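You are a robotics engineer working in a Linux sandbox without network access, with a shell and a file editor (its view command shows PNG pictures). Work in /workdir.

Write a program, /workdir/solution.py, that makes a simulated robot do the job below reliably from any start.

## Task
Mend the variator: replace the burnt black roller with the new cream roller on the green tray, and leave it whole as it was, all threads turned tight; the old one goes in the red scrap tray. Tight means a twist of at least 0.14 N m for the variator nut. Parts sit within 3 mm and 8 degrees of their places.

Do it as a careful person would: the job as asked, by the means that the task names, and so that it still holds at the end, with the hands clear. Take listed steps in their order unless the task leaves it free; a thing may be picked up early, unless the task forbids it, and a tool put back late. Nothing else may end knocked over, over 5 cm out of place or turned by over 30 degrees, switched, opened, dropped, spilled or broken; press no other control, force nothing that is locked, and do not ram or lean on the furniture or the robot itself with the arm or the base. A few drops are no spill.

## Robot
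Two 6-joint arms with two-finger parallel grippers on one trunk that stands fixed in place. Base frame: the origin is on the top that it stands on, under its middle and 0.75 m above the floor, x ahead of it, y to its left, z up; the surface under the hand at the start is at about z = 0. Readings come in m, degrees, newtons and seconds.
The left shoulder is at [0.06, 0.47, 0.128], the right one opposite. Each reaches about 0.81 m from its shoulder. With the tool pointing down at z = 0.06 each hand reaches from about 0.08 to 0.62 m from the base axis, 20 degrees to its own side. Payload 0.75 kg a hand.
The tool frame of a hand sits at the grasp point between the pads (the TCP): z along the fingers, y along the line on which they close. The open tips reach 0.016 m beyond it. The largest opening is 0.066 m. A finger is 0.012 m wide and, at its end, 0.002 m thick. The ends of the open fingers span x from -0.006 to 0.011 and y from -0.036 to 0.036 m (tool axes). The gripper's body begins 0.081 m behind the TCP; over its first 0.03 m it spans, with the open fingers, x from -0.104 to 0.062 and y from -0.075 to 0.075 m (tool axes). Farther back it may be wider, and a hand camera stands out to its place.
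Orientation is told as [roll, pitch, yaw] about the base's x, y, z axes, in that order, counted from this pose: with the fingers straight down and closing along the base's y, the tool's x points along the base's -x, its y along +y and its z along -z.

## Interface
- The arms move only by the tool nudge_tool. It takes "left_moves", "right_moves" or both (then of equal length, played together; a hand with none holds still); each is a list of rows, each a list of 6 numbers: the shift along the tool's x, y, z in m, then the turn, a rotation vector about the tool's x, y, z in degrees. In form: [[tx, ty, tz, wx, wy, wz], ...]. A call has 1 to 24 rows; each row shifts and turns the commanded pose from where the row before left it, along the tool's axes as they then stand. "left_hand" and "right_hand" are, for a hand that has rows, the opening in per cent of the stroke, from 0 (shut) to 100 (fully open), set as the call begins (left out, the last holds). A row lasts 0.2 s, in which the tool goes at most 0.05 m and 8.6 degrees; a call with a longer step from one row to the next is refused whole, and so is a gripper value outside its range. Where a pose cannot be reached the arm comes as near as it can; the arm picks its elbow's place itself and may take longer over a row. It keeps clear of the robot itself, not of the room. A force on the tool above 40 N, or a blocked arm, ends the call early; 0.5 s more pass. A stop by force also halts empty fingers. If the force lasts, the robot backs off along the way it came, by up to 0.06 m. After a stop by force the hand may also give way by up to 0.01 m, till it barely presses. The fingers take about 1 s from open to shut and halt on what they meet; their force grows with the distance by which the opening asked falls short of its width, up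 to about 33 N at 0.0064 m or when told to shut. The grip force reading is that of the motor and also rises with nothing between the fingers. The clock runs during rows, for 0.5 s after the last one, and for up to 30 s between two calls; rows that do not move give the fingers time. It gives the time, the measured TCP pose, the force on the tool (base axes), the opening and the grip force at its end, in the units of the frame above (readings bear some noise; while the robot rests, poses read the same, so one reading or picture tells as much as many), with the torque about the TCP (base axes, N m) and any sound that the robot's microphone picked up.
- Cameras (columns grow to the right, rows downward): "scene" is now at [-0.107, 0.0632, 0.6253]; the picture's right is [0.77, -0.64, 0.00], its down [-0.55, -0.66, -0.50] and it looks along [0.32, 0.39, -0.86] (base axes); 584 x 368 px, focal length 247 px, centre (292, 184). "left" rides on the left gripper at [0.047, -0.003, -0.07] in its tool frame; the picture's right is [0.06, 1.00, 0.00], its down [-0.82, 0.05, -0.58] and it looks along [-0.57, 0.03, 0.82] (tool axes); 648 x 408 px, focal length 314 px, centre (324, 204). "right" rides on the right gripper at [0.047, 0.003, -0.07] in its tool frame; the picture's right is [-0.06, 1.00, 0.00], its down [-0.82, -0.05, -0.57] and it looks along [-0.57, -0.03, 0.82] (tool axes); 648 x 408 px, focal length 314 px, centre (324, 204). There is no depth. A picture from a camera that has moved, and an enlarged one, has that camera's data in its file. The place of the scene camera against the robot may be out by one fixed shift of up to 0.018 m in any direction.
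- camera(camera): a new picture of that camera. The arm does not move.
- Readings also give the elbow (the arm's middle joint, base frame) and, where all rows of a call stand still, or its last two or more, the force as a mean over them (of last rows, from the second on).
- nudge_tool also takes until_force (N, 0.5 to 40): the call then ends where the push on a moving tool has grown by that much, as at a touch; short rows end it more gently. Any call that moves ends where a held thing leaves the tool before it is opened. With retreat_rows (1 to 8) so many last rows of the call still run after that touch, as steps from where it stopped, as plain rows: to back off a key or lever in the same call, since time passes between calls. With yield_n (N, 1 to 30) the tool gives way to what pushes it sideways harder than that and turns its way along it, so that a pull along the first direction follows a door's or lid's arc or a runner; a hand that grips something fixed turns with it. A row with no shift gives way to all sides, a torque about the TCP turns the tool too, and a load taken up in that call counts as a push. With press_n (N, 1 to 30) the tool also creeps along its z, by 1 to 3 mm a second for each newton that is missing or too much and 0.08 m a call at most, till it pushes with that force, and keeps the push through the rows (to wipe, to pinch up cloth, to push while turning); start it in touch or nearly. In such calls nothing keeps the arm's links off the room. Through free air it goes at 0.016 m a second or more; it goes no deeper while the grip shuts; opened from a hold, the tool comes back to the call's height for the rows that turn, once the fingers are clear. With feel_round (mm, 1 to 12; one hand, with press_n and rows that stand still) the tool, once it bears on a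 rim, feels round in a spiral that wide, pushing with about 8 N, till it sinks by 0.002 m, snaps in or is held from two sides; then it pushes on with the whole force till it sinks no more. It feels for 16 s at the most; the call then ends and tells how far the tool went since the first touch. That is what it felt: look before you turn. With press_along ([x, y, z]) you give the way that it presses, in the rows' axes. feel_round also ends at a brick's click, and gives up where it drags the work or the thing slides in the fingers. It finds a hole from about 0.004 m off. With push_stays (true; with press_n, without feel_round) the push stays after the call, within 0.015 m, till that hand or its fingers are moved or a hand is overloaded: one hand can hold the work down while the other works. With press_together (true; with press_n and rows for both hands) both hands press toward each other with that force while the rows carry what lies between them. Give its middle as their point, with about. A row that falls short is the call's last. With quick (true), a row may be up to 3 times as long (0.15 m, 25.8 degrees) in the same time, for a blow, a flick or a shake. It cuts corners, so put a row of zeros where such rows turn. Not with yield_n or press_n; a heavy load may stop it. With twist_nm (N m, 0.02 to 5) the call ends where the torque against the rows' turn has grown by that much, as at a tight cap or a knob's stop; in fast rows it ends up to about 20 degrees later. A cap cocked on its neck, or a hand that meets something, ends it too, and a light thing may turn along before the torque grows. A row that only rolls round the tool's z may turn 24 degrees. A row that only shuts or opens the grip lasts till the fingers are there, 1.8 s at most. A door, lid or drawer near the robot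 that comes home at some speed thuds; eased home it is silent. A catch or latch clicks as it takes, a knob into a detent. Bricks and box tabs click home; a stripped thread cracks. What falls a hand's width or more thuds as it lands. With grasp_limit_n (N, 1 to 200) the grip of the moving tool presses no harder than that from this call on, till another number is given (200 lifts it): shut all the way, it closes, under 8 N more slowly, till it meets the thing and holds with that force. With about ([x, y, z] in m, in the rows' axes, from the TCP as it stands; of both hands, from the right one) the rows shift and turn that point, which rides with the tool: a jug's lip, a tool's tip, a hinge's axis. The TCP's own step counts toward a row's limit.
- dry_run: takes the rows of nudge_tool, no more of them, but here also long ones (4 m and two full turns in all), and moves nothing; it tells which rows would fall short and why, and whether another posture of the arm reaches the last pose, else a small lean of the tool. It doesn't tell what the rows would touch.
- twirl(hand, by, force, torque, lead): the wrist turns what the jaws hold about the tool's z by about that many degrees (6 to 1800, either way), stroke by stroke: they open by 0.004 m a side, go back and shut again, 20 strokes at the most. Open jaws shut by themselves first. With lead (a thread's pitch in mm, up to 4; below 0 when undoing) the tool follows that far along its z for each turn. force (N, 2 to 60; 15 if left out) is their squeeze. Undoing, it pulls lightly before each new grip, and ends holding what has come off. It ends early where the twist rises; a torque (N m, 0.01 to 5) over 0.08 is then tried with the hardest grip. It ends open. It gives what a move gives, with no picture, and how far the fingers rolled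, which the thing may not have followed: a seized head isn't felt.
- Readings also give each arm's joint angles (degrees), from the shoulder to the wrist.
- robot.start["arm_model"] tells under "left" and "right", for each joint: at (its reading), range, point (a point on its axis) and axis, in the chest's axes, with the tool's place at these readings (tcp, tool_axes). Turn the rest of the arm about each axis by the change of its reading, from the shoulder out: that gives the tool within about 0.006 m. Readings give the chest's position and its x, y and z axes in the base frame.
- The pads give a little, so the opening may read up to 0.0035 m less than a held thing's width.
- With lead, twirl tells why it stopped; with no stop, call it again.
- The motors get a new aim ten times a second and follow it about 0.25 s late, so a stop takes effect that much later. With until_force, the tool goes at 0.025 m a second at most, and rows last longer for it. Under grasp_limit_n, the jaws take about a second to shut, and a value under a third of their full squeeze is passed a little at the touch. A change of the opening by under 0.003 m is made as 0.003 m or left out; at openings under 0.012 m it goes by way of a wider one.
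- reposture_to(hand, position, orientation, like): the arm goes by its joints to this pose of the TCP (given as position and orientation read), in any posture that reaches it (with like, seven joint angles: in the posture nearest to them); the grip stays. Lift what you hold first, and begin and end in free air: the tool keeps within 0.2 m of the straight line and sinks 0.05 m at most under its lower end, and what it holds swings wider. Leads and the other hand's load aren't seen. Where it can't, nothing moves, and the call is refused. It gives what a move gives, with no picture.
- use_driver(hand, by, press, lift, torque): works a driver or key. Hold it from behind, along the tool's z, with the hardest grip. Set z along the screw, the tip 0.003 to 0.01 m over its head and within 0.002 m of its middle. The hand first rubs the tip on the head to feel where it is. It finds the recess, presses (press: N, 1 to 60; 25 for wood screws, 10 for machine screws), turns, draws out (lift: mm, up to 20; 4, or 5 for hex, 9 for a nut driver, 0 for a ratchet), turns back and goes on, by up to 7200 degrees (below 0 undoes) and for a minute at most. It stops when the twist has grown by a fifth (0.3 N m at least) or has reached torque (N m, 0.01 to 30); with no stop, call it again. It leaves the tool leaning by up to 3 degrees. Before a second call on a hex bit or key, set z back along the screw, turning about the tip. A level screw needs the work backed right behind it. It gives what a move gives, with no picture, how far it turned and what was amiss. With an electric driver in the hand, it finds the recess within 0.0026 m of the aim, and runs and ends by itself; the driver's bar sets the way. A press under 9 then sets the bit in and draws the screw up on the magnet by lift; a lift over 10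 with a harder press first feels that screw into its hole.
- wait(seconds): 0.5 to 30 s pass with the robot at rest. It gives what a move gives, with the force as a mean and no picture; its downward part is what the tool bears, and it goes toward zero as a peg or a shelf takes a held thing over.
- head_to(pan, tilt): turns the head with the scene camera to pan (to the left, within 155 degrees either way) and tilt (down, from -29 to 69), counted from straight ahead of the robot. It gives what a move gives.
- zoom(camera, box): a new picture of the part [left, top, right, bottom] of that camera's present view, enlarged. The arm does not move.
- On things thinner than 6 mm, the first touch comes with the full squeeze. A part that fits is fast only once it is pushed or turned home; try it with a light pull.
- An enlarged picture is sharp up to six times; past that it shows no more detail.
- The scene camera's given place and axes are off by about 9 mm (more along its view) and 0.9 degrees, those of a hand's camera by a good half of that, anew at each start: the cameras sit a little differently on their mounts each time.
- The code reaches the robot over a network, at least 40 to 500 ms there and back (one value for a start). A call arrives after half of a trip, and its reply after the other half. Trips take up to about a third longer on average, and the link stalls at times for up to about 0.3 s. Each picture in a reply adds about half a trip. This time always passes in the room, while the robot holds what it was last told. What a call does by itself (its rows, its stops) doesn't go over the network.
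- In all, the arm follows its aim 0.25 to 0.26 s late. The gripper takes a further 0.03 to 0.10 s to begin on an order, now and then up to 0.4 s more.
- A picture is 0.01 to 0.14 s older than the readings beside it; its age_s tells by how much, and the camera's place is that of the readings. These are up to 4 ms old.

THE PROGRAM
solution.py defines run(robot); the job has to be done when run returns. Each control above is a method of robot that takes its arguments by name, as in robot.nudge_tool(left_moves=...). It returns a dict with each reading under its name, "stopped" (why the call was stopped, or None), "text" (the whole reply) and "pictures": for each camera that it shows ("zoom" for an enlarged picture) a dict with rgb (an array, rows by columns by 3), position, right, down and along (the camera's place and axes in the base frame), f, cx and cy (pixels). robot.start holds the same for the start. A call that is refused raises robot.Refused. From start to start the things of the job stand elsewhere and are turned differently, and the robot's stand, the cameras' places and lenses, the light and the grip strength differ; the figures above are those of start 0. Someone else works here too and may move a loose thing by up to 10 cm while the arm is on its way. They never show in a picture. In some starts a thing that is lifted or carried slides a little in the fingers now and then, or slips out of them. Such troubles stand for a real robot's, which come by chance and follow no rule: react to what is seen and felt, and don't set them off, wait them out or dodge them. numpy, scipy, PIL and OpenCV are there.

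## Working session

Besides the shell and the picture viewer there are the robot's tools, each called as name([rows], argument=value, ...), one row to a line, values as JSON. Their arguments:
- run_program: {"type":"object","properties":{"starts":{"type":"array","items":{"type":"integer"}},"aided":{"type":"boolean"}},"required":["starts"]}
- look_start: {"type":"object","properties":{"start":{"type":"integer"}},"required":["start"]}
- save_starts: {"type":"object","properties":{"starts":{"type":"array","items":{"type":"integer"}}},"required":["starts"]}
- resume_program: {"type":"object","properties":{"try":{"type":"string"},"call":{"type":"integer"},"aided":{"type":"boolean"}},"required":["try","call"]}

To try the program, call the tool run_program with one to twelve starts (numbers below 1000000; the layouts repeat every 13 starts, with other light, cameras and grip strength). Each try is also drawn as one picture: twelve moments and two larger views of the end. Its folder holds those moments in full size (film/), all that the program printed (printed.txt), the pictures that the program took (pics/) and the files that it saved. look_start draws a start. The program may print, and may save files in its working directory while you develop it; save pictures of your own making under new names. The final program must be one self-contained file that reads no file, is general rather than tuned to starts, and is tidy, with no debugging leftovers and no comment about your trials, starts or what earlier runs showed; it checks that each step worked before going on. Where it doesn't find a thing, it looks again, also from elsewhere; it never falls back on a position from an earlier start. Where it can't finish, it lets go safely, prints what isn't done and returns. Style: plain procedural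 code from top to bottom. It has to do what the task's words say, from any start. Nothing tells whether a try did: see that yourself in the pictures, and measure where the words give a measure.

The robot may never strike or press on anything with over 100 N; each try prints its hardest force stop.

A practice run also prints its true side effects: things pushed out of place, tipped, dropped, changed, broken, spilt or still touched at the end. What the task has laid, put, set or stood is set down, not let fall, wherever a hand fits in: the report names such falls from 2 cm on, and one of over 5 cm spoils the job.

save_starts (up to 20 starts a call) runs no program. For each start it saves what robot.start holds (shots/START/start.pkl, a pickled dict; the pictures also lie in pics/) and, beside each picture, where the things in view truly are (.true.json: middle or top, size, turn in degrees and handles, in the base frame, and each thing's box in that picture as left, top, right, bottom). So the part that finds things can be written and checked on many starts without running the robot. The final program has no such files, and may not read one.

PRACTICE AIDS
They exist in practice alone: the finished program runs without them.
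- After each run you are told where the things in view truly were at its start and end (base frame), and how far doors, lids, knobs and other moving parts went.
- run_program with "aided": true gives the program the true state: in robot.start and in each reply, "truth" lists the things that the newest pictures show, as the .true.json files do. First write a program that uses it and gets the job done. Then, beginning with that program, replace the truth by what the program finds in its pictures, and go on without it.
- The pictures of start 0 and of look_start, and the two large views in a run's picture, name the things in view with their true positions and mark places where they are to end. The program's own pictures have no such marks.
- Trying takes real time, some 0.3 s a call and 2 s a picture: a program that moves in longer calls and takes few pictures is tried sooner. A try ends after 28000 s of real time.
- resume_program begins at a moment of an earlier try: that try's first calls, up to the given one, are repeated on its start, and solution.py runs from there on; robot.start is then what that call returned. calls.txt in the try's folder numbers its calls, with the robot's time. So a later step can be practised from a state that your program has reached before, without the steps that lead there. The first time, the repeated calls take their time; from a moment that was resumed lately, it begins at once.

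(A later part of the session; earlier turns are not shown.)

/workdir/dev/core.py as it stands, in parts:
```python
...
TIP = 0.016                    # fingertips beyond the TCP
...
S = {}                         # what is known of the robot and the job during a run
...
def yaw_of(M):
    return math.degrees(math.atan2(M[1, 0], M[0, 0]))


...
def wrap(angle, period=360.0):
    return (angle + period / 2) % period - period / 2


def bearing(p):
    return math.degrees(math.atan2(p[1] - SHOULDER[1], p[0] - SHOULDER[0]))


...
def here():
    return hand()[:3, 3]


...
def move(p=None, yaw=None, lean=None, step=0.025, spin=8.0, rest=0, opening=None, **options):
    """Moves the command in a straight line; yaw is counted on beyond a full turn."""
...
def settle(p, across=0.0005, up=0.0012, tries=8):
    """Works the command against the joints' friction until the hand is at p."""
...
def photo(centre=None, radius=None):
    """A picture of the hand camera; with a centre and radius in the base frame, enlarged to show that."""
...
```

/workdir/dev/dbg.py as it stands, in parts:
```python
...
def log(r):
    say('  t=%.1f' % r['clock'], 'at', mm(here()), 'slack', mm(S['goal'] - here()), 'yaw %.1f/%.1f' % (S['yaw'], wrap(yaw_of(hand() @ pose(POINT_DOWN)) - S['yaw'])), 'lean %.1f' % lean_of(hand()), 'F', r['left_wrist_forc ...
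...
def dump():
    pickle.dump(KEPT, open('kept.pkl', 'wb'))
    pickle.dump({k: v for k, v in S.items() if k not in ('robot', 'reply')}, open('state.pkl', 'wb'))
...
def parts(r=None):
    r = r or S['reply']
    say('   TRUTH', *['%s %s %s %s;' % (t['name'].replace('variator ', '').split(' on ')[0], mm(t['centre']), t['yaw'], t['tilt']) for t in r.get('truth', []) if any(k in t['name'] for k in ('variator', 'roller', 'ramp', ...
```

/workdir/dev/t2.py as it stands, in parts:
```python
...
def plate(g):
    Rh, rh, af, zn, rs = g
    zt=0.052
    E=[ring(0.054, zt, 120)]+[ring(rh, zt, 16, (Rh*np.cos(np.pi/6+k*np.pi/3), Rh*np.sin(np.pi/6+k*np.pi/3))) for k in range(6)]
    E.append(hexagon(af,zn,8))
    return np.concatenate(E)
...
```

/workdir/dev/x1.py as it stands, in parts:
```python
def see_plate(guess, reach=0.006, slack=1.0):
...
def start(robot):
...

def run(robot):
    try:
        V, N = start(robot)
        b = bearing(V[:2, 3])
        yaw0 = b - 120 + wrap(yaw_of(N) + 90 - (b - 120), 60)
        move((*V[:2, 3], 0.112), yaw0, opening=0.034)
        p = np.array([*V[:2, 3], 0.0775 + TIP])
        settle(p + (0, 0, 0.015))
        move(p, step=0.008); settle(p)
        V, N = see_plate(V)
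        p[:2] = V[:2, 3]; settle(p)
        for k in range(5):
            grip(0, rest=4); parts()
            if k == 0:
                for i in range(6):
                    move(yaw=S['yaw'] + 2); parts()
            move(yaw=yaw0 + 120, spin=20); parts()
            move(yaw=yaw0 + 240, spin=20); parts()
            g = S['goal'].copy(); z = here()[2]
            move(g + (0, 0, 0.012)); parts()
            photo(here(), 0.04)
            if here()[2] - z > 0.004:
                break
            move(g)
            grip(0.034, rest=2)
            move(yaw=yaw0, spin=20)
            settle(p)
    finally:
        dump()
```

```bash
cd /workdir; python3 - <<'EOF'
s=open('dev/x1.py').read()
s=s[:s.index('def run(robot)')]
open('dev/x0.py','w').write(s)
EOF
cat > dev/x2.py <<'EOF'
def run(robot):
    try:
        V, N = start(robot)
        b = bearing(V[:2, 3])
        yaw0 = b - 120 + wrap(yaw_of(N) + 90 - (b - 120), 60)
        move((*V[:2, 3], 0.112), yaw0, opening=0.036)
        p = np.array([*V[:2, 3], 0.0785 + TIP])
        move(p + (0, 0, 0.002), step=0.008)
        for k in range(12):
            V, N = see_plate(V)
            p[:2] = V[:2, 3]; settle(p)
            move(here(), opening=0, rest=4); parts()
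            p[2] += 0.002 * 240 / 360
            move(S['goal'] + (0, 0, 0.002 * 240 / 360), yaw=yaw0 + 240, spin=20); parts()
            z = here()[2]
            free = move(S['goal'] + (0, 0, 0.012), step=0.001, until_force=3); parts()
            if free:
                photo(here(), 0.03)
                break
            move(here(), opening=0.036, rest=2)
            move(yaw=yaw0, spin=20)
        move(S['goal'] + (0, 0, 0.04))
        photo(); photo(here(), 0.03); parts()
    finally:
        dump()
EOF
cat > dev/L <<'EOF'
#!/bin/bash
sed 's/cream roller[^;]*;//g; s/burnt black roller[^;]*;//g; s/ramp plate[^;]*;//; s/spacer collar[^;]*;//' $1/log.txt | grep -v '^  PIC' | cut -c1-${2:-200}
EOF
chmod +x dev/L; cat dev/core.py dev/dbg.py dev/x0.py dev/x2.py > solution.py
```

```text
(no output)
```

run_program(starts=[0], aided=true)

```text
start 0: the program ran to its end; ended at 221 s after 139 calls; force stops 0; side effects: none; picture: runs/008_start0/film.png
truly, at the start (base frame, m): variator pulley on its stand middle [0.315, 0.287, 0.045], turned -69.0 degrees; cream roller middle [0.209, 0.096, 0.014], turned -172.0 degrees; ramp plate middle [0.315, 0.287, 0.057], turned -69.0 degrees; spacer collar middle [0.315, 0.287, 0.069], turned -69.0 degrees; variator nut middle [0.315, 0.287, 0.08], turned -69.0 degrees; scrap top [0.326, 0.139, 0.004], turned -93.0 degrees; clutch pressure plate middle [0.49, -0.328, 0.017], turned -80.0 degrees; cardboard scrap middle [0.53, -0.541, 0.001], turned -90.0 degrees; blue flat screwdriver middle [0.545, -0.361, 0.009], turned 93.0 degrees; worn brake shoe middle [0.475, -0.31, 0.013], turned 38.0 degrees; emery stick middle [0.394, -0.27, 0.003], turned 8.0 degrees; gear lever middle [0.629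, -0.365, 0.026], turned -88.0 degrees; primary gear middle [0.666, -0.446, 0.059], turned -12.0 degrees; starter motor middle [0.661, -0.363, 0.036], turned -117.0 degrees; clutch plate middle [0.618, -0.29, 0.039], turned -72.0 degrees; float bowl middle [0.425, -0.187, 0.018], turned -120.0 degrees
truly, at the end (base frame, m): variator pulley on its stand middle [0.315, 0.287, 0.045], turned -69.0 degrees; cream roller middle [0.209, 0.096, 0.014], turned -172.0 degrees; ramp plate middle [0.315, 0.287, 0.057], turned -69.0 degrees; spacer collar middle [0.315, 0.287, 0.069], turned -69.0 degrees; variator nut middle [0.314, 0.287, 0.091], turned -69.0 degrees; scrap top [0.326, 0.139, 0.004], turned -93.0 degrees; red scrap tray middle [0.326, 0.139, 0.009], turned -93.0 degrees; steel brake shoe middle [0.517, 0.22, 0.051], turned 45.0 degrees; clutch pressure plate middle [0.49, -0.328, 0.017], turned -80.0 degrees; cardboard scrap middle [0.53, -0.541, 0.001], turned -90.0 degrees; blue flat screwdriver middle [0.545, -0.361, 0.009], turned 93.0 degrees; green tray middle [0.209, 0.096, 0.006], turned -85.0 degrees; worn brake shoe middle [0.475, -0.31, 0.013], turned 38.0 degrees; ignition coil middle [0.524, 0.168, 0.037], turned -128.0 degrees; emery stick middle [0.394, -0.27, 0.003], turned 8.0 degrees; gear lever middle [0.629, -0.365, 0.026], turned -88.0 degrees
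```

```bash
cd /workdir; dev/L runs/008_start0 170 | tail -n +9 | grep -v "w 0.03[56]"
```

```text
plate [316.3, 288.8, 0.0] -9.731094364538903 0.8196556731944776 nut [-0.5, -0.2, 85.6] 0.8103448275862069 err [-1.57 -0.69  0.  ] -0.5
  t=18.9 at [316.5, 288.5, 93.7] slack [0.1, 0.7, 1.4] yaw -159.6/-0.1 lean 0.1 F [1.3, -1.7, -1.2] Tz 0.01 w 0.0211 33.0
   TRUTH pulley [315.0, 287.0, 45.0] -69.0 0;    nut [315.0, 287.0, 80.0] -69.0 0;
  t=22.1 at [316.9, 288.9, 94.8] slack [-0.3, 0.3, 1.6] yaw 80.4/-0.8 lean 0.2 F [1.3, -0.6, -0.1] Tz 0.01 w 0.0211 32.8
   TRUTH pulley [315.0, 287.0, 45.0] -69.0 0;    nut [315.0, 287.0, 82.0] 170.0 0;
  t=23.7 at [316.9, 288.9, 94.8] slack [-0.3, 0.3, 13.6] yaw 80.4/-0.6 lean 0.2 F [-0.8, 0.6, 0.4] Tz 0.0 w 0.0211 33.0 stopped in row 4 (left hand): the force on the too
   TRUTH pulley [315.0, 287.0, 45.0] -69.0 0;    nut [315.0, 287.0, 82.0] 170.0 0;
plate [316.2, 288.9, 0.0] -9.708671615928436 0.7721247746394231 nut [-0.4, -0.3, 86.8] 0.8275862068965517 err [-1.56 -0.64  0.  ] -0.4
  t=39.4 at [316.5, 288.7, 97.4] slack [-0.1, 0.6, -0.6] yaw -159.6/0.7 lean 0.2 F [0.7, -2.1, 1.3] Tz -0.01 w 0.0211 33.0
   TRUTH pulley [315.0, 287.0, 45.0] -69.0 0;    nut [315.0, 287.0, 82.0] 171.0 0;
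  t=42.6 at [316.7, 288.9, 98.4] slack [-0.3, 0.4, -0.3] yaw 80.4/-0.1 lean 0.0 F [-0.7, 0.1, 5.3] Tz -0.03 w 0.0211 33.4
   TRUTH pulley [315.0, 287.0, 45.0] -69.0 0;    nut [315.0, 287.0, 83.0] 51.0 0;
  t=44.2 at [316.6, 288.9, 98.4] slack [-0.2, 0.4, 11.7] yaw 80.4/0.2 lean 0.0 F [0.9, -0.6, 2.3] Tz 0.0 w 0.0211 33.1 stopped in row 4 (left hand): the force on the tool
   TRUTH pulley [315.0, 287.0, 45.0] -69.0 0;    nut [315.0, 287.0, 83.0] 51.0 0;
plate [316.6, 288.7, 0.0] -9.718753705005355 0.7947035927808922 nut [-0.5, -0.3, 88.0] 0.8275862068965517 err [-1.59 -0.68  0.  ] -0.5
  t=52.4 at [316.8, 288.7, 98.1] slack [-0.1, 0.4, 0.1] yaw -159.6/0.3 lean 0.2 F [1.9, -2.6, -0.3] Tz 0.02 w 0.0211 33.2
   TRUTH pulley [315.0, 287.0, 45.0] -69.0 0;    nut [315.0, 287.0, 83.0] 51.0 0;
  t=55.6 at [316.6, 288.6, 99.0] slack [0.1, 0.5, 0.5] yaw 80.4/-0.4 lean 0.1 F [0.3, -1.0, -0.6] Tz -0.07 w 0.0211 33.1
   TRUTH pulley [315.0, 287.0, 45.0] -69.0 0;    nut [315.0, 287.0, 84.0] -70.0 0;
  t=57.2 at [316.6, 288.6, 99.0] slack [0.1, 0.5, 12.5] yaw 80.4/-0.3 lean 0.1 F [1.4, -0.6, 1.5] Tz 0.03 w 0.0211 32.7 stopped in row 4 (left hand): the force on the too
   TRUTH pulley [315.0, 287.0, 45.0] -69.0 0;    nut [315.0, 287.0, 84.0] -70.0 0;
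plate [316.8, 288.6, 0.0] -9.705004183669223 0.7826731710722952 nut [-0.5, -0.3, 89.2] 0.8275862068965517 err [-1.57 -0.68  0.  ] -0.4
  t=66.7 at [316.6, 288.5, 99.0] slack [-0.1, 0.3, 0.0] yaw -159.6/0.5 lean 0.2 F [2.1, -1.6, -0.2] Tz 0.02 w 0.0211 33.2
   TRUTH pulley [315.0, 287.0, 45.0] -69.0 0;    nut [315.0, 287.0, 84.0] -69.0 0;
  t=70.2 at [316.6, 288.6, 99.9] slack [-0.1, 0.2, 0.4] yaw 80.4/-0.2 lean 0.1 F [1.0, -0.4, 4.0] Tz -0.04 w 0.0211 33.4
   TRUTH pulley [315.0, 287.0, 45.0] -69.0 0;    nut [315.0, 287.0, 85.0] 170.0 0;
  t=71.8 at [316.6, 288.7, 100.0] slack [-0.1, 0.1, 12.3] yaw 80.4/0.0 lean 0.1 F [1.6, -0.2, 1.8] Tz 0.02 w 0.0211 33.0 stopped in row 3 (left hand): the force on the to
   TRUTH pulley [315.0, 287.0, 45.0] -69.0 0;    nut [315.0, 287.0, 85.0] 170.0 0;
plate [316.5, 289.0, 0.0] -9.701186495524944 0.7697660722805344 nut [-0.5, -0.3, 90.4] 0.8103448275862069 err [-1.56 -0.66  0.  ] -0.5
  t=82.0 at [316.3, 288.3, 99.7] slack [-0.1, 0.4, -0.1] yaw -159.6/0.5 lean 0.1 F [3.1, -3.0, 0.0] Tz 0.02 w 0.0211 32.8
   TRUTH pulley [315.0, 287.0, 45.0] -69.0 0;    nut [315.0, 287.0, 85.0] 170.0 0;
  t=85.2 at [316.7, 289.1, 100.7] slack [-0.5, -0.4, 0.2] yaw 80.4/-0.2 lean 0.1 F [-1.4, 0.4, 5.2] Tz -0.04 w 0.0211 33.4
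   TRUTH pulley [315.0, 287.0, 45.0] -69.0 0;    nut [315.0, 287.0, 86.0] 50.0 0;
  t=86.8 at [316.7, 289.1, 100.8] slack [-0.5, -0.4, 12.1] yaw 80.4/0.2 lean 0.0 F [1.3, -1.6, 2.8] Tz -0.03 w 0.0211 32.9 stopped in row 4 (left hand): the force on the 
   TRUTH pulley [315.0, 287.0, 45.0] -69.0 0;    nut [315.0, 287.0, 86.0] 51.0 0;
plate [316.4, 288.8, 0.0] -9.70563804123854 0.7710791501131925 nut [-0.5, -0.3, 91.5] 0.8275862068965517 err [-1.59 -0.67  0.  ] -0.4
  t=96.5 at [316.3, 288.6, 100.5] slack [-0.2, 0.4, 0.1] yaw -159.6/0.2 lean 0.1 F [0.5, -1.7, 1.4] Tz 0.02 w 0.0211 32.8
   TRUTH pulley [315.0, 287.0, 45.0] -69.0 0;    nut [315.0, 287.0, 86.0] 51.0 0;
  t=99.7 at [316.6, 289.0, 101.4] slack [-0.5, 0.0, 0.5] yaw 80.4/-0.3 lean 0.2 F [-0.1, -0.6, 0.6] Tz -0.07 w 0.0211 33.5
   TRUTH pulley [315.0, 287.0, 45.0] -69.0 0;    nut [315.0, 287.0, 87.0] -70.0 0;
  t=101.4 at [316.6, 289.0, 101.4] slack [-0.5, 0.0, 12.5] yaw 80.4/0.0 lean 0.2 F [0.5, -1.2, 1.7] Tz -0.06 w 0.0211 33.2 stopped in row 4 (left hand): the force on the 
   TRUTH pulley [315.0, 287.0, 45.0] -69.0 0;    nut [315.0, 287.0, 87.0] -69.0 0;
plate [316.4, 288.9, 0.0] -9.67956482231333 0.7553542861364838 nut [-0.4, -0.3, 92.6] 0.8275862068965517 err [-1.58 -0.66  0.  ] -0.4
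  t=117.3 at [316.2, 288.4, 101.4] slack [0.3, 0.2, 0.8] yaw -159.6/0.4 lean 0.1 F [2.1, -2.5, -0.5] Tz 0.01 w 0.0211 32.6
   TRUTH pulley [315.0, 287.0, 45.0] -69.0 0;    nut [315.0, 287.0, 87.0] -69.0 0;
  t=120.7 at [316.9, 289.3, 102.8] slack [-0.4, -0.7, 0.7] yaw 80.4/-0.2 lean 0.1 F [2.0, -1.9, 0.6] Tz -0.08 w 0.0211 32.7
   TRUTH pulley [315.0, 287.0, 45.0] -69.0 0;    nut [315.0, 287.0, 89.0] 170.0 0;
  t=122.4 at [316.9, 289.3, 102.8] slack [-0.4, -0.7, 12.7] yaw 80.4/0.1 lean 0.1 F [1.6, -0.5, 1.7] Tz 0.01 w 0.0211 32.9 stopped in row 5 (left hand): the force on the 
   TRUTH pulley [315.0, 287.0, 45.0] -69.0 0;    nut [315.0, 287.0, 89.0] 171.0 0;
plate [316.4, 288.9, -0.0] -9.691470209735849 0.7309060347707648 nut [-0.5, -0.3, 93.7] 0.8103448275862069 err [-1.6  -0.69  0.  ] -0.4
  t=138.2 at [316.8, 288.8, 104.1] slack [-0.4, -0.6, 0.5] yaw -159.6/0.4 lean 0.1 F [0.9, -0.2, 5.8] Tz -0.04 w 0.0211 33.3
   TRUTH pulley [315.0, 287.0, 45.0] -69.0 0;    nut [315.0, 287.0, 89.0] 171.0 0;
  t=141.4 at [316.5, 289.1, 105.5] slack [-0.1, -0.9, 0.4] yaw 80.4/-0.1 lean 0.1 F [0.6, 0.6, -0.5] Tz -0.01 w 0.0211 33.5
   TRUTH pulley [315.0, 287.0, 45.0] -69.0 0;    nut [315.0, 287.0, 90.0] 51.0 0;
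  t=143.2 at [316.5, 289.0, 105.5] slack [-0.1, -0.8, 12.4] yaw 80.4/0.1 lean 0.1 F [1.8, -1.0, -1.2] Tz -0.02 w 0.0211 33.0 stopped in row 4 (left hand): the force on th
   TRUTH pulley [315.0, 287.0, 45.0] -69.0 0;    nut [315.0, 287.0, 90.0] 51.0 0;
plate [316.4, 289.0, 0.0] -9.66105376129109 0.721263942433827 nut [-0.6, -0.4, 94.7] 0.8275862068965517 err [-1.61 -0.68  0.  ] -0.7
  t=158.3 at [316.8, 288.7, 105.3] slack [-0.1, 0.7, 0.1] yaw -159.6/0.2 lean 0.1 F [0.3, 0.0, 1.9] Tz 0.0 w 0.0211 32.8
   TRUTH pulley [315.0, 287.0, 45.0] -69.0 0;    nut [315.0, 287.0, 90.0] 51.0 0;
  t=161.6 at [316.6, 288.7, 106.4] slack [0.1, 0.7, 0.3] yaw 80.4/-0.4 lean 0.1 F [0.3, 0.9, 2.0] Tz 0.01 w 0.0211 33.0
   TRUTH pulley [315.0, 287.0, 45.0] -69.0 0;    nut [315.0, 287.0, 91.0] -70.0 0;
  t=163.1 at [316.5, 288.7, 106.4] slack [0.2, 0.7, 12.3] yaw 80.4/-0.3 lean 0.1 F [1.1, -0.7, -0.6] Tz -0.03 w 0.0211 32.7 stopped in row 3 (left hand): the force on the
   TRUTH pulley [315.0, 287.0, 45.0] -69.0 0;    nut [315.0, 287.0, 91.0] -70.0 0;
plate [316.7, 288.9, -0.0] -9.679299806041513 0.7208021941008391 nut [-0.5, -0.4, 95.9] 0.8103448275862069 err [-1.62 -0.68  0.  ] -0.5
  t=174.5 at [316.6, 288.7, 106.3] slack [-0.2, 0.6, 0.0] yaw -159.6/0.4 lean 0.1 F [2.5, -1.0, 1.8] Tz 0.01 w 0.0211 33.1
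   TRUTH pulley [315.0, 287.0, 45.0] -69.0 0;    nut [315.0, 287.0, 91.0] -70.0 0;
  t=177.8 at [316.2, 289.0, 106.4] slack [0.2, 0.3, 1.2] yaw 80.4/-0.1 lean 0.3 F [2.1, -1.0, -0.2] Tz -0.03 w 0.0211 32.6
   TRUTH pulley [315.0, 287.0, 45.0] -69.0 0;    nut [314.0, 287.0, 91.0] 170.0 0;
  t=179.4 at [316.4, 288.8, 106.4] slack [0.0, 0.5, 13.2] yaw 80.4/0.1 lean 0.2 F [1.0, -0.6, 2.9] Tz -0.03 w 0.0211 33.1 stopped in row 4 (left hand): the force on the t
   TRUTH pulley [315.0, 287.0, 45.0] -69.0 0;    nut [315.0, 287.0, 91.0] 170.0 0;
plate [316.6, 289.0, 0.0] -9.665182478908685 0.7433885516542377 nut [-0.6, -0.3, 96.1] 0.8275862068965517 err [-1.65 -0.69  0.  ] -0.4
  t=190.1 at [316.4, 288.5, 108.5] slack [-0.2, 0.3, -0.4] yaw -159.6/0.0 lean 0.2 F [1.5, -1.5, 3.7] Tz 0.04 w 0.0211 33.3
   TRUTH pulley [315.0, 287.0, 45.0] -69.0 0;    nut [315.0, 287.0, 91.0] 171.0 0;
  t=193.4 at [316.4, 289.0, 108.4] slack [-0.2, -0.2, 1.0] yaw 80.4/-0.1 lean 0.3 F [2.5, -1.3, 0.2] Tz -0.03 w 0.0211 33.3
   TRUTH pulley [315.0, 287.0, 45.0] -69.0 0;    nut [314.0, 287.0, 91.0] 51.0 0;
  t=195.3 at [316.5, 288.9, 108.9] slack [-0.3, -0.1, 12.5] yaw 80.4/0.2 lean 0.2 F [2.2, -0.8, 0.1] Tz 0.03 w 0.0211 32.9 stopped in row 5 (left hand): the force on the 
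   TRUTH pulley [315.0, 287.0, 45.0] -69.0 0;    nut [315.0, 287.0, 92.0] 52.0 0;
plate [316.4, 289.0, -0.0] -9.660958824984098 0.7252328217919193 nut [-0.8, -0.3, 96.0] 0.8103448275862069 err [-1.61 -0.7   0.  ] -0.3
  t=209.1 at [316.2, 288.7, 109.8] slack [0.1, 0.0, 0.0] yaw -159.6/0.0 lean 0.2 F [1.7, -2.2, 1.6] Tz -0.01 w 0.0211 32.8
   TRUTH pulley [315.0, 287.0, 45.0] -69.0 0;    nut [314.0, 287.0, 91.0] 51.0 0;
  t=212.4 at [316.3, 289.1, 109.8] slack [0.0, -0.4, 1.3] yaw 80.4/-0.2 lean 0.1 F [3.0, -1.1, 1.0] Tz -0.01 w 0.0211 32.9
   TRUTH pulley [315.0, 287.0, 45.0] -69.0 0;    nut [314.0, 287.0, 91.0] -69.0 0;
  t=214.0 at [316.3, 289.2, 109.9] slack [0.0, -0.5, 13.2] yaw 80.4/0.0 lean 0.1 F [1.2, -0.2, 0.2] Tz 0.02 w 0.0211 33.4 stopped in row 4 (left hand): the force on the t
   TRUTH pulley [315.0, 287.0, 45.0] -69.0 0;    nut [314.0, 287.0, 91.0] -69.0 0;
   TRUTH pulley [315.0, 287.0, 45.0] -69.0 0;    nut [314.0, 287.0, 91.0] -69.0 0;
```

```bash
cd /workdir; ls; ls dev runs; cat dev/core.py
```

```text
dev
pics
runs
shots
solution.py
start0
dev:
L
core.py
data4.pkl
dbg.py
e1.py
e2.py
e3.py
e4.py
e5.py
fing.pkl
lib0.py
mont.py
t1.py
t2.py
t3.py
t4.py
t5.py
util.py
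vis.py
x0.py
x1.py
x2.py

runs:
002_start0
003_start0
004_start0
004_start1
004_start2
004_start3
004_start4
004_start8
005_start0
006_start1
007_start0
008_start0
import math

import cv2
import numpy as np
from scipy.optimize import least_squares
from scipy.spatial.transform import Rotation

# ---------------------------------------------------------------- sizes (m)

SHOULDER = np.array([0.06, 0.47])
POINT_DOWN = np.diag([-1.0, 1.0, -1.0])
TIP = 0.016                    # fingertips beyond the TCP
PAD = 0.0035                   # middle of the fingertips along the tool's x
STROKE = 0.066
# Corners of a finger's outline in the tool frame, y counted from its inner face.
FINGER = np.array([[0.00854, 0.00016, 0.01599], [-0.00144, -0.00016, 0.01506],
                   [0.01527, 0.01747, -0.02003], [-0.02376, 0.00610, -0.04492]])

PLATE_R, PLATE_TOP = 0.054, 0.052
HOLE_RING, HOLE_R = 0.038, 0.00475
NUT_FLATS, NUT_TOP = 0.022, 0.0865

S = {}                         # what is known of the robot and the job during a run


class Trouble(Exception):
    pass


# ---------------------------------------------------------------- geometry

def pose(R=np.eye(3), t=(0, 0, 0)):
    M = np.eye(4)
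    M[:3, :3], M[:3, 3] = R, t
    return M


def inverse(M):
    return pose(M[:3, :3].T, -M[:3, :3].T @ M[:3, 3])


def apply(M, P):
    return np.asarray(P) @ M[:3, :3].T + M[:3, 3]


def turn(vector):
    return Rotation.from_rotvec(vector).as_matrix()


def turn_z(degrees):
    return turn([0, 0, math.radians(degrees)])


def change(x):
    """The pose for a shift x[:3] and a rotation vector x[3:]."""
    return pose(turn(x[3:6]), x[:3])


def standing(x, y, z=0.0, yaw=0.0):
    return pose(turn_z(yaw), (x, y, z))


def yaw_of(M):
    return math.degrees(math.atan2(M[1, 0], M[0, 0]))


def lean_of(M):
    return math.degrees(math.acos(min(1.0, abs(M[2, 2]))))


def wrap(angle, period=360.0):
    return (angle + period / 2) % period - period / 2


def bearing(p):
    return math.degrees(math.atan2(p[1] - SHOULDER[1], p[0] - SHOULDER[0]))


def between(a, b):
    """The smallest rotation that takes the direction a to b."""
    axis = np.cross(a, b)
    size = np.linalg.norm(axis)
    return turn(axis / (size + 1e-12) * math.atan2(size, np.dot(a, b)))


def ring(radius, z, count, centre=(0, 0), start=0.0, end=360.0):
    """Outline samples, each a point and a tangent."""
    a = np.radians(start + (np.arange(count) + 0.5) / count * (end - start))
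    points = np.c_[centre[0] + radius * np.cos(a), centre[1] + radius * np.sin(a), np.full(count, z)]
    return np.stack([points, np.c_[-np.sin(a), np.cos(a), np.zeros(count)]], 1)


def segment(a, b, count, start=0.0, end=1.0):
    a, b = np.array(a, float), np.array(b, float)
    part = start + (np.arange(count)[:, None] + 0.5) / count * (end - start)
    return np.stack([a + part * (b - a), np.tile((b - a) / np.linalg.norm(b - a), (count, 1))], 1)


def moved(M, outline):
    return np.stack([apply(M, outline[:, 0]), outline[:, 1] @ M[:3, :3].T], 1)


def sixfold(outline):
    return np.concatenate([moved(pose(turn_z(60 * k)), outline) for k in range(6)])


def grid(*axes):
    return np.stack(np.meshgrid(*axes, indexing='ij'), -1).reshape(-1, len(axes))


def span(reach, step):
    return np.arange(-round(reach / step), round(reach / step) + 1) * step


def changes(rows):
    """Poses for rows of x, y, z and yaw in degrees."""
    M = np.tile(np.eye(4), (len(rows), 1, 1))
    M[:, :3, :3] = Rotation.from_euler('z', rows[:, 3:], degrees=True).as_matrix()
    M[:, :3, 3] = rows[:, :3]
    return M


# ---------------------------------------------------------------- outlines in pictures

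def pixels(pic, P):
    return pic['f'] * P[..., :2] / np.maximum(P[..., 2:], 1e-3) + (pic['cx'], pic['cy'])


def trace(pic, M, outline):
    """Pixels and pixel normals of an outline at one pose or many poses in the camera frame."""
    R = np.swapaxes(M[..., :3, :3], -1, -2)
    P = outline[:, 0] @ R + M[..., None, :3, 3]
    uv = pixels(pic, P)
    along = pixels(pic, P + 1e-4 * outline[:, 1] @ R) - uv
    along /= np.linalg.norm(along, axis=-1, keepdims=True) + 1e-12
    return uv, along[..., ::-1] * (1, -1)


def smoothed(pic, blur=0.7):
    if ('smooth', blur) not in pic:
        pic['smooth', blur] = cv2.GaussianBlur(20 * np.sqrt(pic['rgb'].astype(np.float32) + 8), (0, 0), blur)
    return pic['smooth', blur]


def sample(image, uv):
    uv = (uv - 0.5).astype(np.float32)
    flat = uv.reshape(-1, uv.shape[-2], 2)
    values = cv2.remap(image, flat[..., 0], flat[..., 1], cv2.INTER_LINEAR, borderMode=cv2.BORDER_REPLICATE)
    return values.reshape(uv.shape[:-1] + image.shape[2:])


def in_view(pic, uv):
    """Whether pixels lie in the picture and are not covered by the fingers."""
    h, w = pic['rgb'].shape[:2]
    inside = (uv > 3).all(-1) & (uv < (w - 3, h - 3)).all(-1)
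    return inside & (sample(pic['covered'], uv) == 0) if 'covered' in pic else inside


def support(pic, poses, outline, blur):
    """For each pose, how much of the outline lies along edges of the picture (0 to 1)."""
    image = smoothed(pic, blur)
    gx, gy = (cv2.Sobel(image, cv2.CV_32F, a, 1 - a) * (0.3 * blur) for a in (1, 0))
    tensor = np.dstack([(gx * gx - gy * gy).sum(2), 2 * (gx * gy).sum(2), (gx * gx + gy * gy).sum(2)])
    scores = []
    for first in range(0, len(poses), 1000):
        uv, n = trace(pic, poses[first:first + 1000], outline)
        t = sample(tensor, uv)
        aligned = t[..., 0] * (n[..., 0] ** 2 - n[..., 1] ** 2) + t[..., 1] * 2 * n[..., 0] * n[..., 1]
        across, along = (np.sqrt(np.maximum(t[..., 2] + sign * aligned, 0) / 2) for sign in (1, -1))
        edge = np.maximum(across - 1.5 * along, 0)
        seen = in_view(pic, uv)
        scores.append((edge / (edge + 12) * seen).sum(1) / (seen.sum(1) + 0.15 * len(outline)))
    return np.concatenate(scores)


def best_pose(pic, M, outline, rows, blur):
    """The best supported of the poses that rows of x, y, z and yaw make of M."""
    poses = M @ changes(rows)
    return poses[support(pic, poses, outline, blur).argmax()]


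def edges_near(pic, uv, normal, reach):
    """The likeliest edge along each normal, and a weight for it."""
    s = np.arange(-reach - 1.5, reach + 1.51, 0.5)
    line = uv[:, None] + s[:, None] * normal[:, None]
    side = normal[:, None, ::-1] * (1, -1)
    profile = sum(sample(smoothed(pic), line + k * side) for k in (-1.5, 0, 1.5)) / 3
    slope, s = np.linalg.norm(profile[:, 2:] - profile[:, :-2], axis=2), s[2:-2]
    mid = slope[:, 1:-1]
    merit = (mid >= slope[:, :-2]) & (mid > slope[:, 2:])
    merit = merit * np.minimum(mid, 14 + 0.1 * mid) * np.exp(-(s / reach) ** 2)
    k, i = merit.argmax(1), np.arange(len(uv))
    a, b, c = slope[i, k], slope[i, k + 1], slope[i, k + 2]
    offset = s[k] + np.clip(0.25 * (a - c) / np.minimum(a - 2 * b + c, -1e-6), -0.5, 0.5)
    weight = np.clip((b - 2.5) / 6, 0, 1) * (merit.max(1) > 0) * in_view(pic, uv)
    return uv + offset[:, None] * normal, weight


def refine(views, M, freedom, reaches, pivot=(0, 0, 0)):
    """Fits a pose (in the camera frame) to the edges of views, each a picture and an outline.

    freedom tells how far each shift (m) and turn (degrees) about the pivot may be off.
    Returns the pose and the share of the visible outline that lies on an edge."""
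    freedom = np.r_[freedom[:3], np.radians(freedom[3:])]
    before, after, x = M @ pose(t=pivot), pose(t=-np.array(pivot)), np.zeros(6)
    for reach in reaches:
        found, seen = [], 0
        for pic, outline in views:
            uv, normal = trace(pic, M, outline)
            found.append((pic, outline[:, 0], normal, *edges_near(pic, uv, normal, reach)))
            seen += in_view(pic, uv).sum()

        def misses(x):
            fit = before @ change(x * freedom) @ after
            return np.concatenate([((pixels(pic, apply(fit, P)) - q) * n).sum(1) for pic, P, n, q, _ in found])

        weight, width = np.concatenate([f[4] for f in found]), max(0.5, reach / 4)
        for _ in range(5):
            miss = misses(x)
            slopes = np.stack([(misses(x + d) - miss) * 100 for d in np.eye(6) / 100], 1)
            w = weight / (1 + (miss / width) ** 2) / (3 * width) ** 2
            x = x - np.linalg.solve(slopes.T @ (slopes * w[:, None]) + np.eye(6), slopes.T @ (miss * w) + x)
        M = before @ change(x * freedom) @ after
    return M, float((weight * (np.abs(misses(x)) < 0.9)).sum() / (seen + 10))


# ---------------------------------------------------------------- the arm

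NOMINAL_MOUNT = pose(turn([-0.49031, -0.46187, 1.45964]), (0.04732, -0.00287, -0.06993))


def note(reply):
    S['reply'] = reply
    R = Rotation.from_euler('xyz', reply['left_orientation'], degrees=True).as_matrix() @ POINT_DOWN
    S['read'], S['width'] = pose(R, reply['left_position']), reply['left_gripper_width']
    return reply


def lean_error(p):
    """The rotation from the read to the true hand; it swings round with the shoulder."""
    return turn_z(bearing(p)) @ S['error'] @ turn_z(-bearing(p))


def corrected(read):
    return pose(lean_error(read[:3, 3]) @ read[:3, :3], read[:3, 3] + (0, 0, S['rise']))


def hand():
    return corrected(S['read'])


def here():
    return hand()[:3, 3]


def command(p, yaw, lean):
    """The pose to command for a true place, yaw and lean of the hand."""
    return pose(lean_error(p).T @ turn(lean) @ turn_z(yaw) @ POINT_DOWN, p - (0, 0, S['rise']))


def play(poses, **options):
    """Sends the hand through commanded poses; False if the robot stopped on the way."""
    for first in range(0, len(poses), 24):
        rows, path = [], [S['aim']] + poses[first:first + 24]
        for a, b in zip(path, path[1:]):
            step = inverse(a) @ b
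            rows.append([*map(float, step[:3, 3]), *map(float, Rotation.from_matrix(step[:3, :3]).as_rotvec(True))])
        reply = note(S['robot'].nudge_tool(left_moves=rows, **options))
        S['aim'] = path[-1]
        log(reply)
        if reply['stopped']:
            S['aim'] = S['read']
            S['goal'] = here()
            S['yaw'] += wrap(yaw_of(hand() @ pose(POINT_DOWN)) - S['yaw'])
            return False
    return True


def move(p=None, yaw=None, lean=None, step=0.025, spin=8.0, rest=0, opening=None, **options):
    """Moves the command in a straight line; yaw is counted on beyond a full turn."""
    p0, yaw0, lean0 = S['goal'], S['yaw'], S['lean']
    p = p0 if p is None else np.array(p, float)
    yaw = yaw0 if yaw is None else yaw
    lean = lean0 if lean is None else np.array(lean, float)
    if opening is not None:
        options['left_hand'] = float(np.clip(100 * opening / STROKE, 0, 100))
    catch_up = Rotation.from_matrix(S['aim'][:3, :3].T @ command(p0, yaw0, lean0)[:3, :3]).magnitude()
    angle = abs(yaw - yaw0) + math.degrees(np.linalg.norm(lean - lean0))
    count = max(1, math.ceil(np.linalg.norm(p - p0) / step), math.ceil(angle / spin))
    parts = [0] * int(catch_up > 0.005) + [k / count for k in range(1, count + 1)] + [1] * rest
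    S['goal'], S['yaw'], S['lean'] = p, yaw, lean
    return play([command(p0 + (p - p0) * k, yaw0 + (yaw - yaw0) * k, lean0 + (lean - lean0) * k) for k in parts],
                **options)


def settle(p, across=0.0005, up=0.0012, tries=8):
    """Works the command against the joints' friction until the hand is at p."""
    for _ in range(tries):
        miss = p - here()
        if np.linalg.norm(miss[:2]) < across and abs(miss[2]) < up:
            return True
        slack = S['goal'] + miss * (0.9, 0.9, 0.7) - p
        move(p + np.clip(slack, -0.009, 0.009))
    return False


def grip(opening, rest=5, **options):
    return move(opening=opening, rest=rest, **options)


# ---------------------------------------------------------------- the hand camera

def given_camera(pic):
    axes = np.stack([pic['right'], pic['down'], pic['along']], 1)
    return pose(Rotation.from_matrix(axes).as_matrix(), pic['position'])


def finger_corners(width, side):
    return (FINGER + (0, width / 2, 0)) * (1, side, 1)


def finger_outline(width):
    parts = []
    for side in (-1, 1):
        near, far, back, inner = finger_corners(width, side)
        parts += [segment(near, back, 24, 0.03), segment(near, far, 8, 0.2, 0.9), segment(far, inner, 30, 0.03)]
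    return np.concatenate(parts)


def cover_fingers(pic):
    covered = np.zeros(pic['rgb'].shape[:2], np.uint8)
    for side in (-1, 1):
        near, far, back, inner = pixels(pic, apply(inverse(S['mount']), finger_corners(pic['width'], side)))
        shape = [near, far, far + 3 * (inner - far), near + 4 * (back - near)]
        cv2.fillPoly(covered, [np.round(shape).astype(np.int32)], 255)
    pic['covered'] = cv2.dilate(covered, np.ones((5, 5), np.uint8))


def photo(centre=None, radius=None):
    """A picture of the hand camera; with a centre and radius in the base frame, enlarged to show that."""
    if centre is None:
        pic = dict(S['robot'].camera(camera='left')['pictures']['left'])
    else:
        whole = S['robot'].start['pictures']['left']
        h, w = whole['rgb'].shape[:2]
        P = apply(inverse(hand() @ S['mount']), centre)
        size = np.array([w, h]) * np.clip(2 * radius * whole['f'] / max(P[2], 0.02) / h, 0.2, 1)
        corner = np.clip(pixels(whole, P) - size / 2, 0, (w, h) - size)
        box = [int(round(v)) for v in (*corner, *(corner + size))]
        pic = dict(S['robot'].zoom(camera='left', box=box)['pictures']['zoom'])
    pic['read'], pic['width'] = given_camera(pic) @ inverse(NOMINAL_MOUNT), S['width']
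    if S['calibrated']:
        cover_fingers(pic)
    keep(pic)
    return pic


def camera_of(pic):
    return corrected(pic['read']) @ S['mount']


def fit_mount(pics):
    """Finds where the camera sits on the gripper from the fingers' outlines."""
    views = [(pic, finger_outline(pic['width'])) for pic in pics]
    poses = inverse(NOMINAL_MOUNT) @ changes(grid(*[span(0.011, 0.001)] * 3, [0]))
    score = sum(support(pic, poses, outline[::3], 2.0) for pic, outline in views)
    fits = []
    for _ in range(4):
        start = poses[score.argmax()]
        score[np.linalg.norm(poses[:, :3, 3] - start[:3, 3], axis=1) < 0.003] = 0
        fits.append(refine(views, start, [0.003] * 3 + [0.7] * 3, (5, 4, 3, 2, 2)))
    M, quality = max(fits, key=lambda fit: fit[1])
    return inverse(M), quality


def level_by(pic, M):
    """Corrects the hand's lean and height by a thing seen at M whose frame stands upright on the bench."""
    seen = camera_of(pic) @ M
    swing = turn_z(bearing(pic['read'][:3, 3]))
    S['error'] = swing.T @ between(seen[:3, 2], np.array([0, 0, 1.0])) @ swing @ S['error']
    S['rise'] -= (camera_of(pic) @ M)[2, 3]


def begin(robot):
    S.clear()
    S.update(robot=robot, error=np.eye(3), rise=0.0, mount=NOMINAL_MOUNT, calibrated=False, lean=np.zeros(3))
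    note(robot.start)
    S.update(aim=S['read'], goal=here(), yaw=yaw_of(hand() @ pose(POINT_DOWN)))


# ---------------------------------------------------------------- the parts' outlines

def hexagon(z, count=8):
    half = NUT_FLATS / 2 / math.sqrt(3)
    return sixfold(segment((NUT_FLATS / 2, -half, z), (NUT_FLATS / 2, half, z), count, 0.1, 0.9))


def plate_rim():
    return ring(PLATE_R, PLATE_TOP, 120)


def plate_holes():
    return sixfold(ring(HOLE_R, PLATE_TOP, 16, turn_z(30)[:2, 0] * HOLE_RING))


def fit_plate(pic, guess, reach, slack=1.0):
    """The ramp plate's pose in the camera frame; its frame has the rim at PLATE_TOP."""
    scale = pic['f'] / np.linalg.norm(apply(inverse(camera_of(pic)) @ guess, (0, 0, PLATE_TOP)))
    step = max(3.5 / scale, reach / 20)
    M = inverse(camera_of(pic)) @ guess
    poses = M @ changes(grid(span(reach, step), span(reach, step), span(0.006 * slack, 0.002), [0]))
    score = support(pic, poses, plate_rim()[::3], step * scale * 0.7)
    outline, fits = np.concatenate([plate_rim(), plate_holes()]), []
    for _ in range(4):
        M = poses[score.argmax()]
        score[np.linalg.norm(poses[:, :3, 3] - M[:3, 3], axis=1) < 0.004] = 0
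        M = best_pose(pic, M, plate_holes()[::2], grid(span(0.003, 0.001), span(0.003, 0.001), [0], span(30, 2)), 2.0)
        fits.append(refine([(pic, outline)], M, [0.004] * 3 + [3 * slack, 3 * slack, 3], (9, 7, 5, 4, 3, 2, 2),
                           (0, 0, PLATE_TOP)))
    return max(fits, key=lambda fit: fit[1])


def fit_nut_on_shaft(pic, M):
    """The nut's pose in the camera frame (top face at z = 0), given the variator's pose M."""
    rows = grid(span(0.002, 0.0007), span(0.002, 0.0007), NUT_TOP + np.arange(-0.001, 0.016, 0.001), span(30, 3))
    return refine([(pic, hexagon(0))], best_pose(pic, M, hexagon(0, 4), rows, 2.0),
                  [0.001] * 3 + [0.2, 0.2, 3], (4, 3, 2, 2))
```

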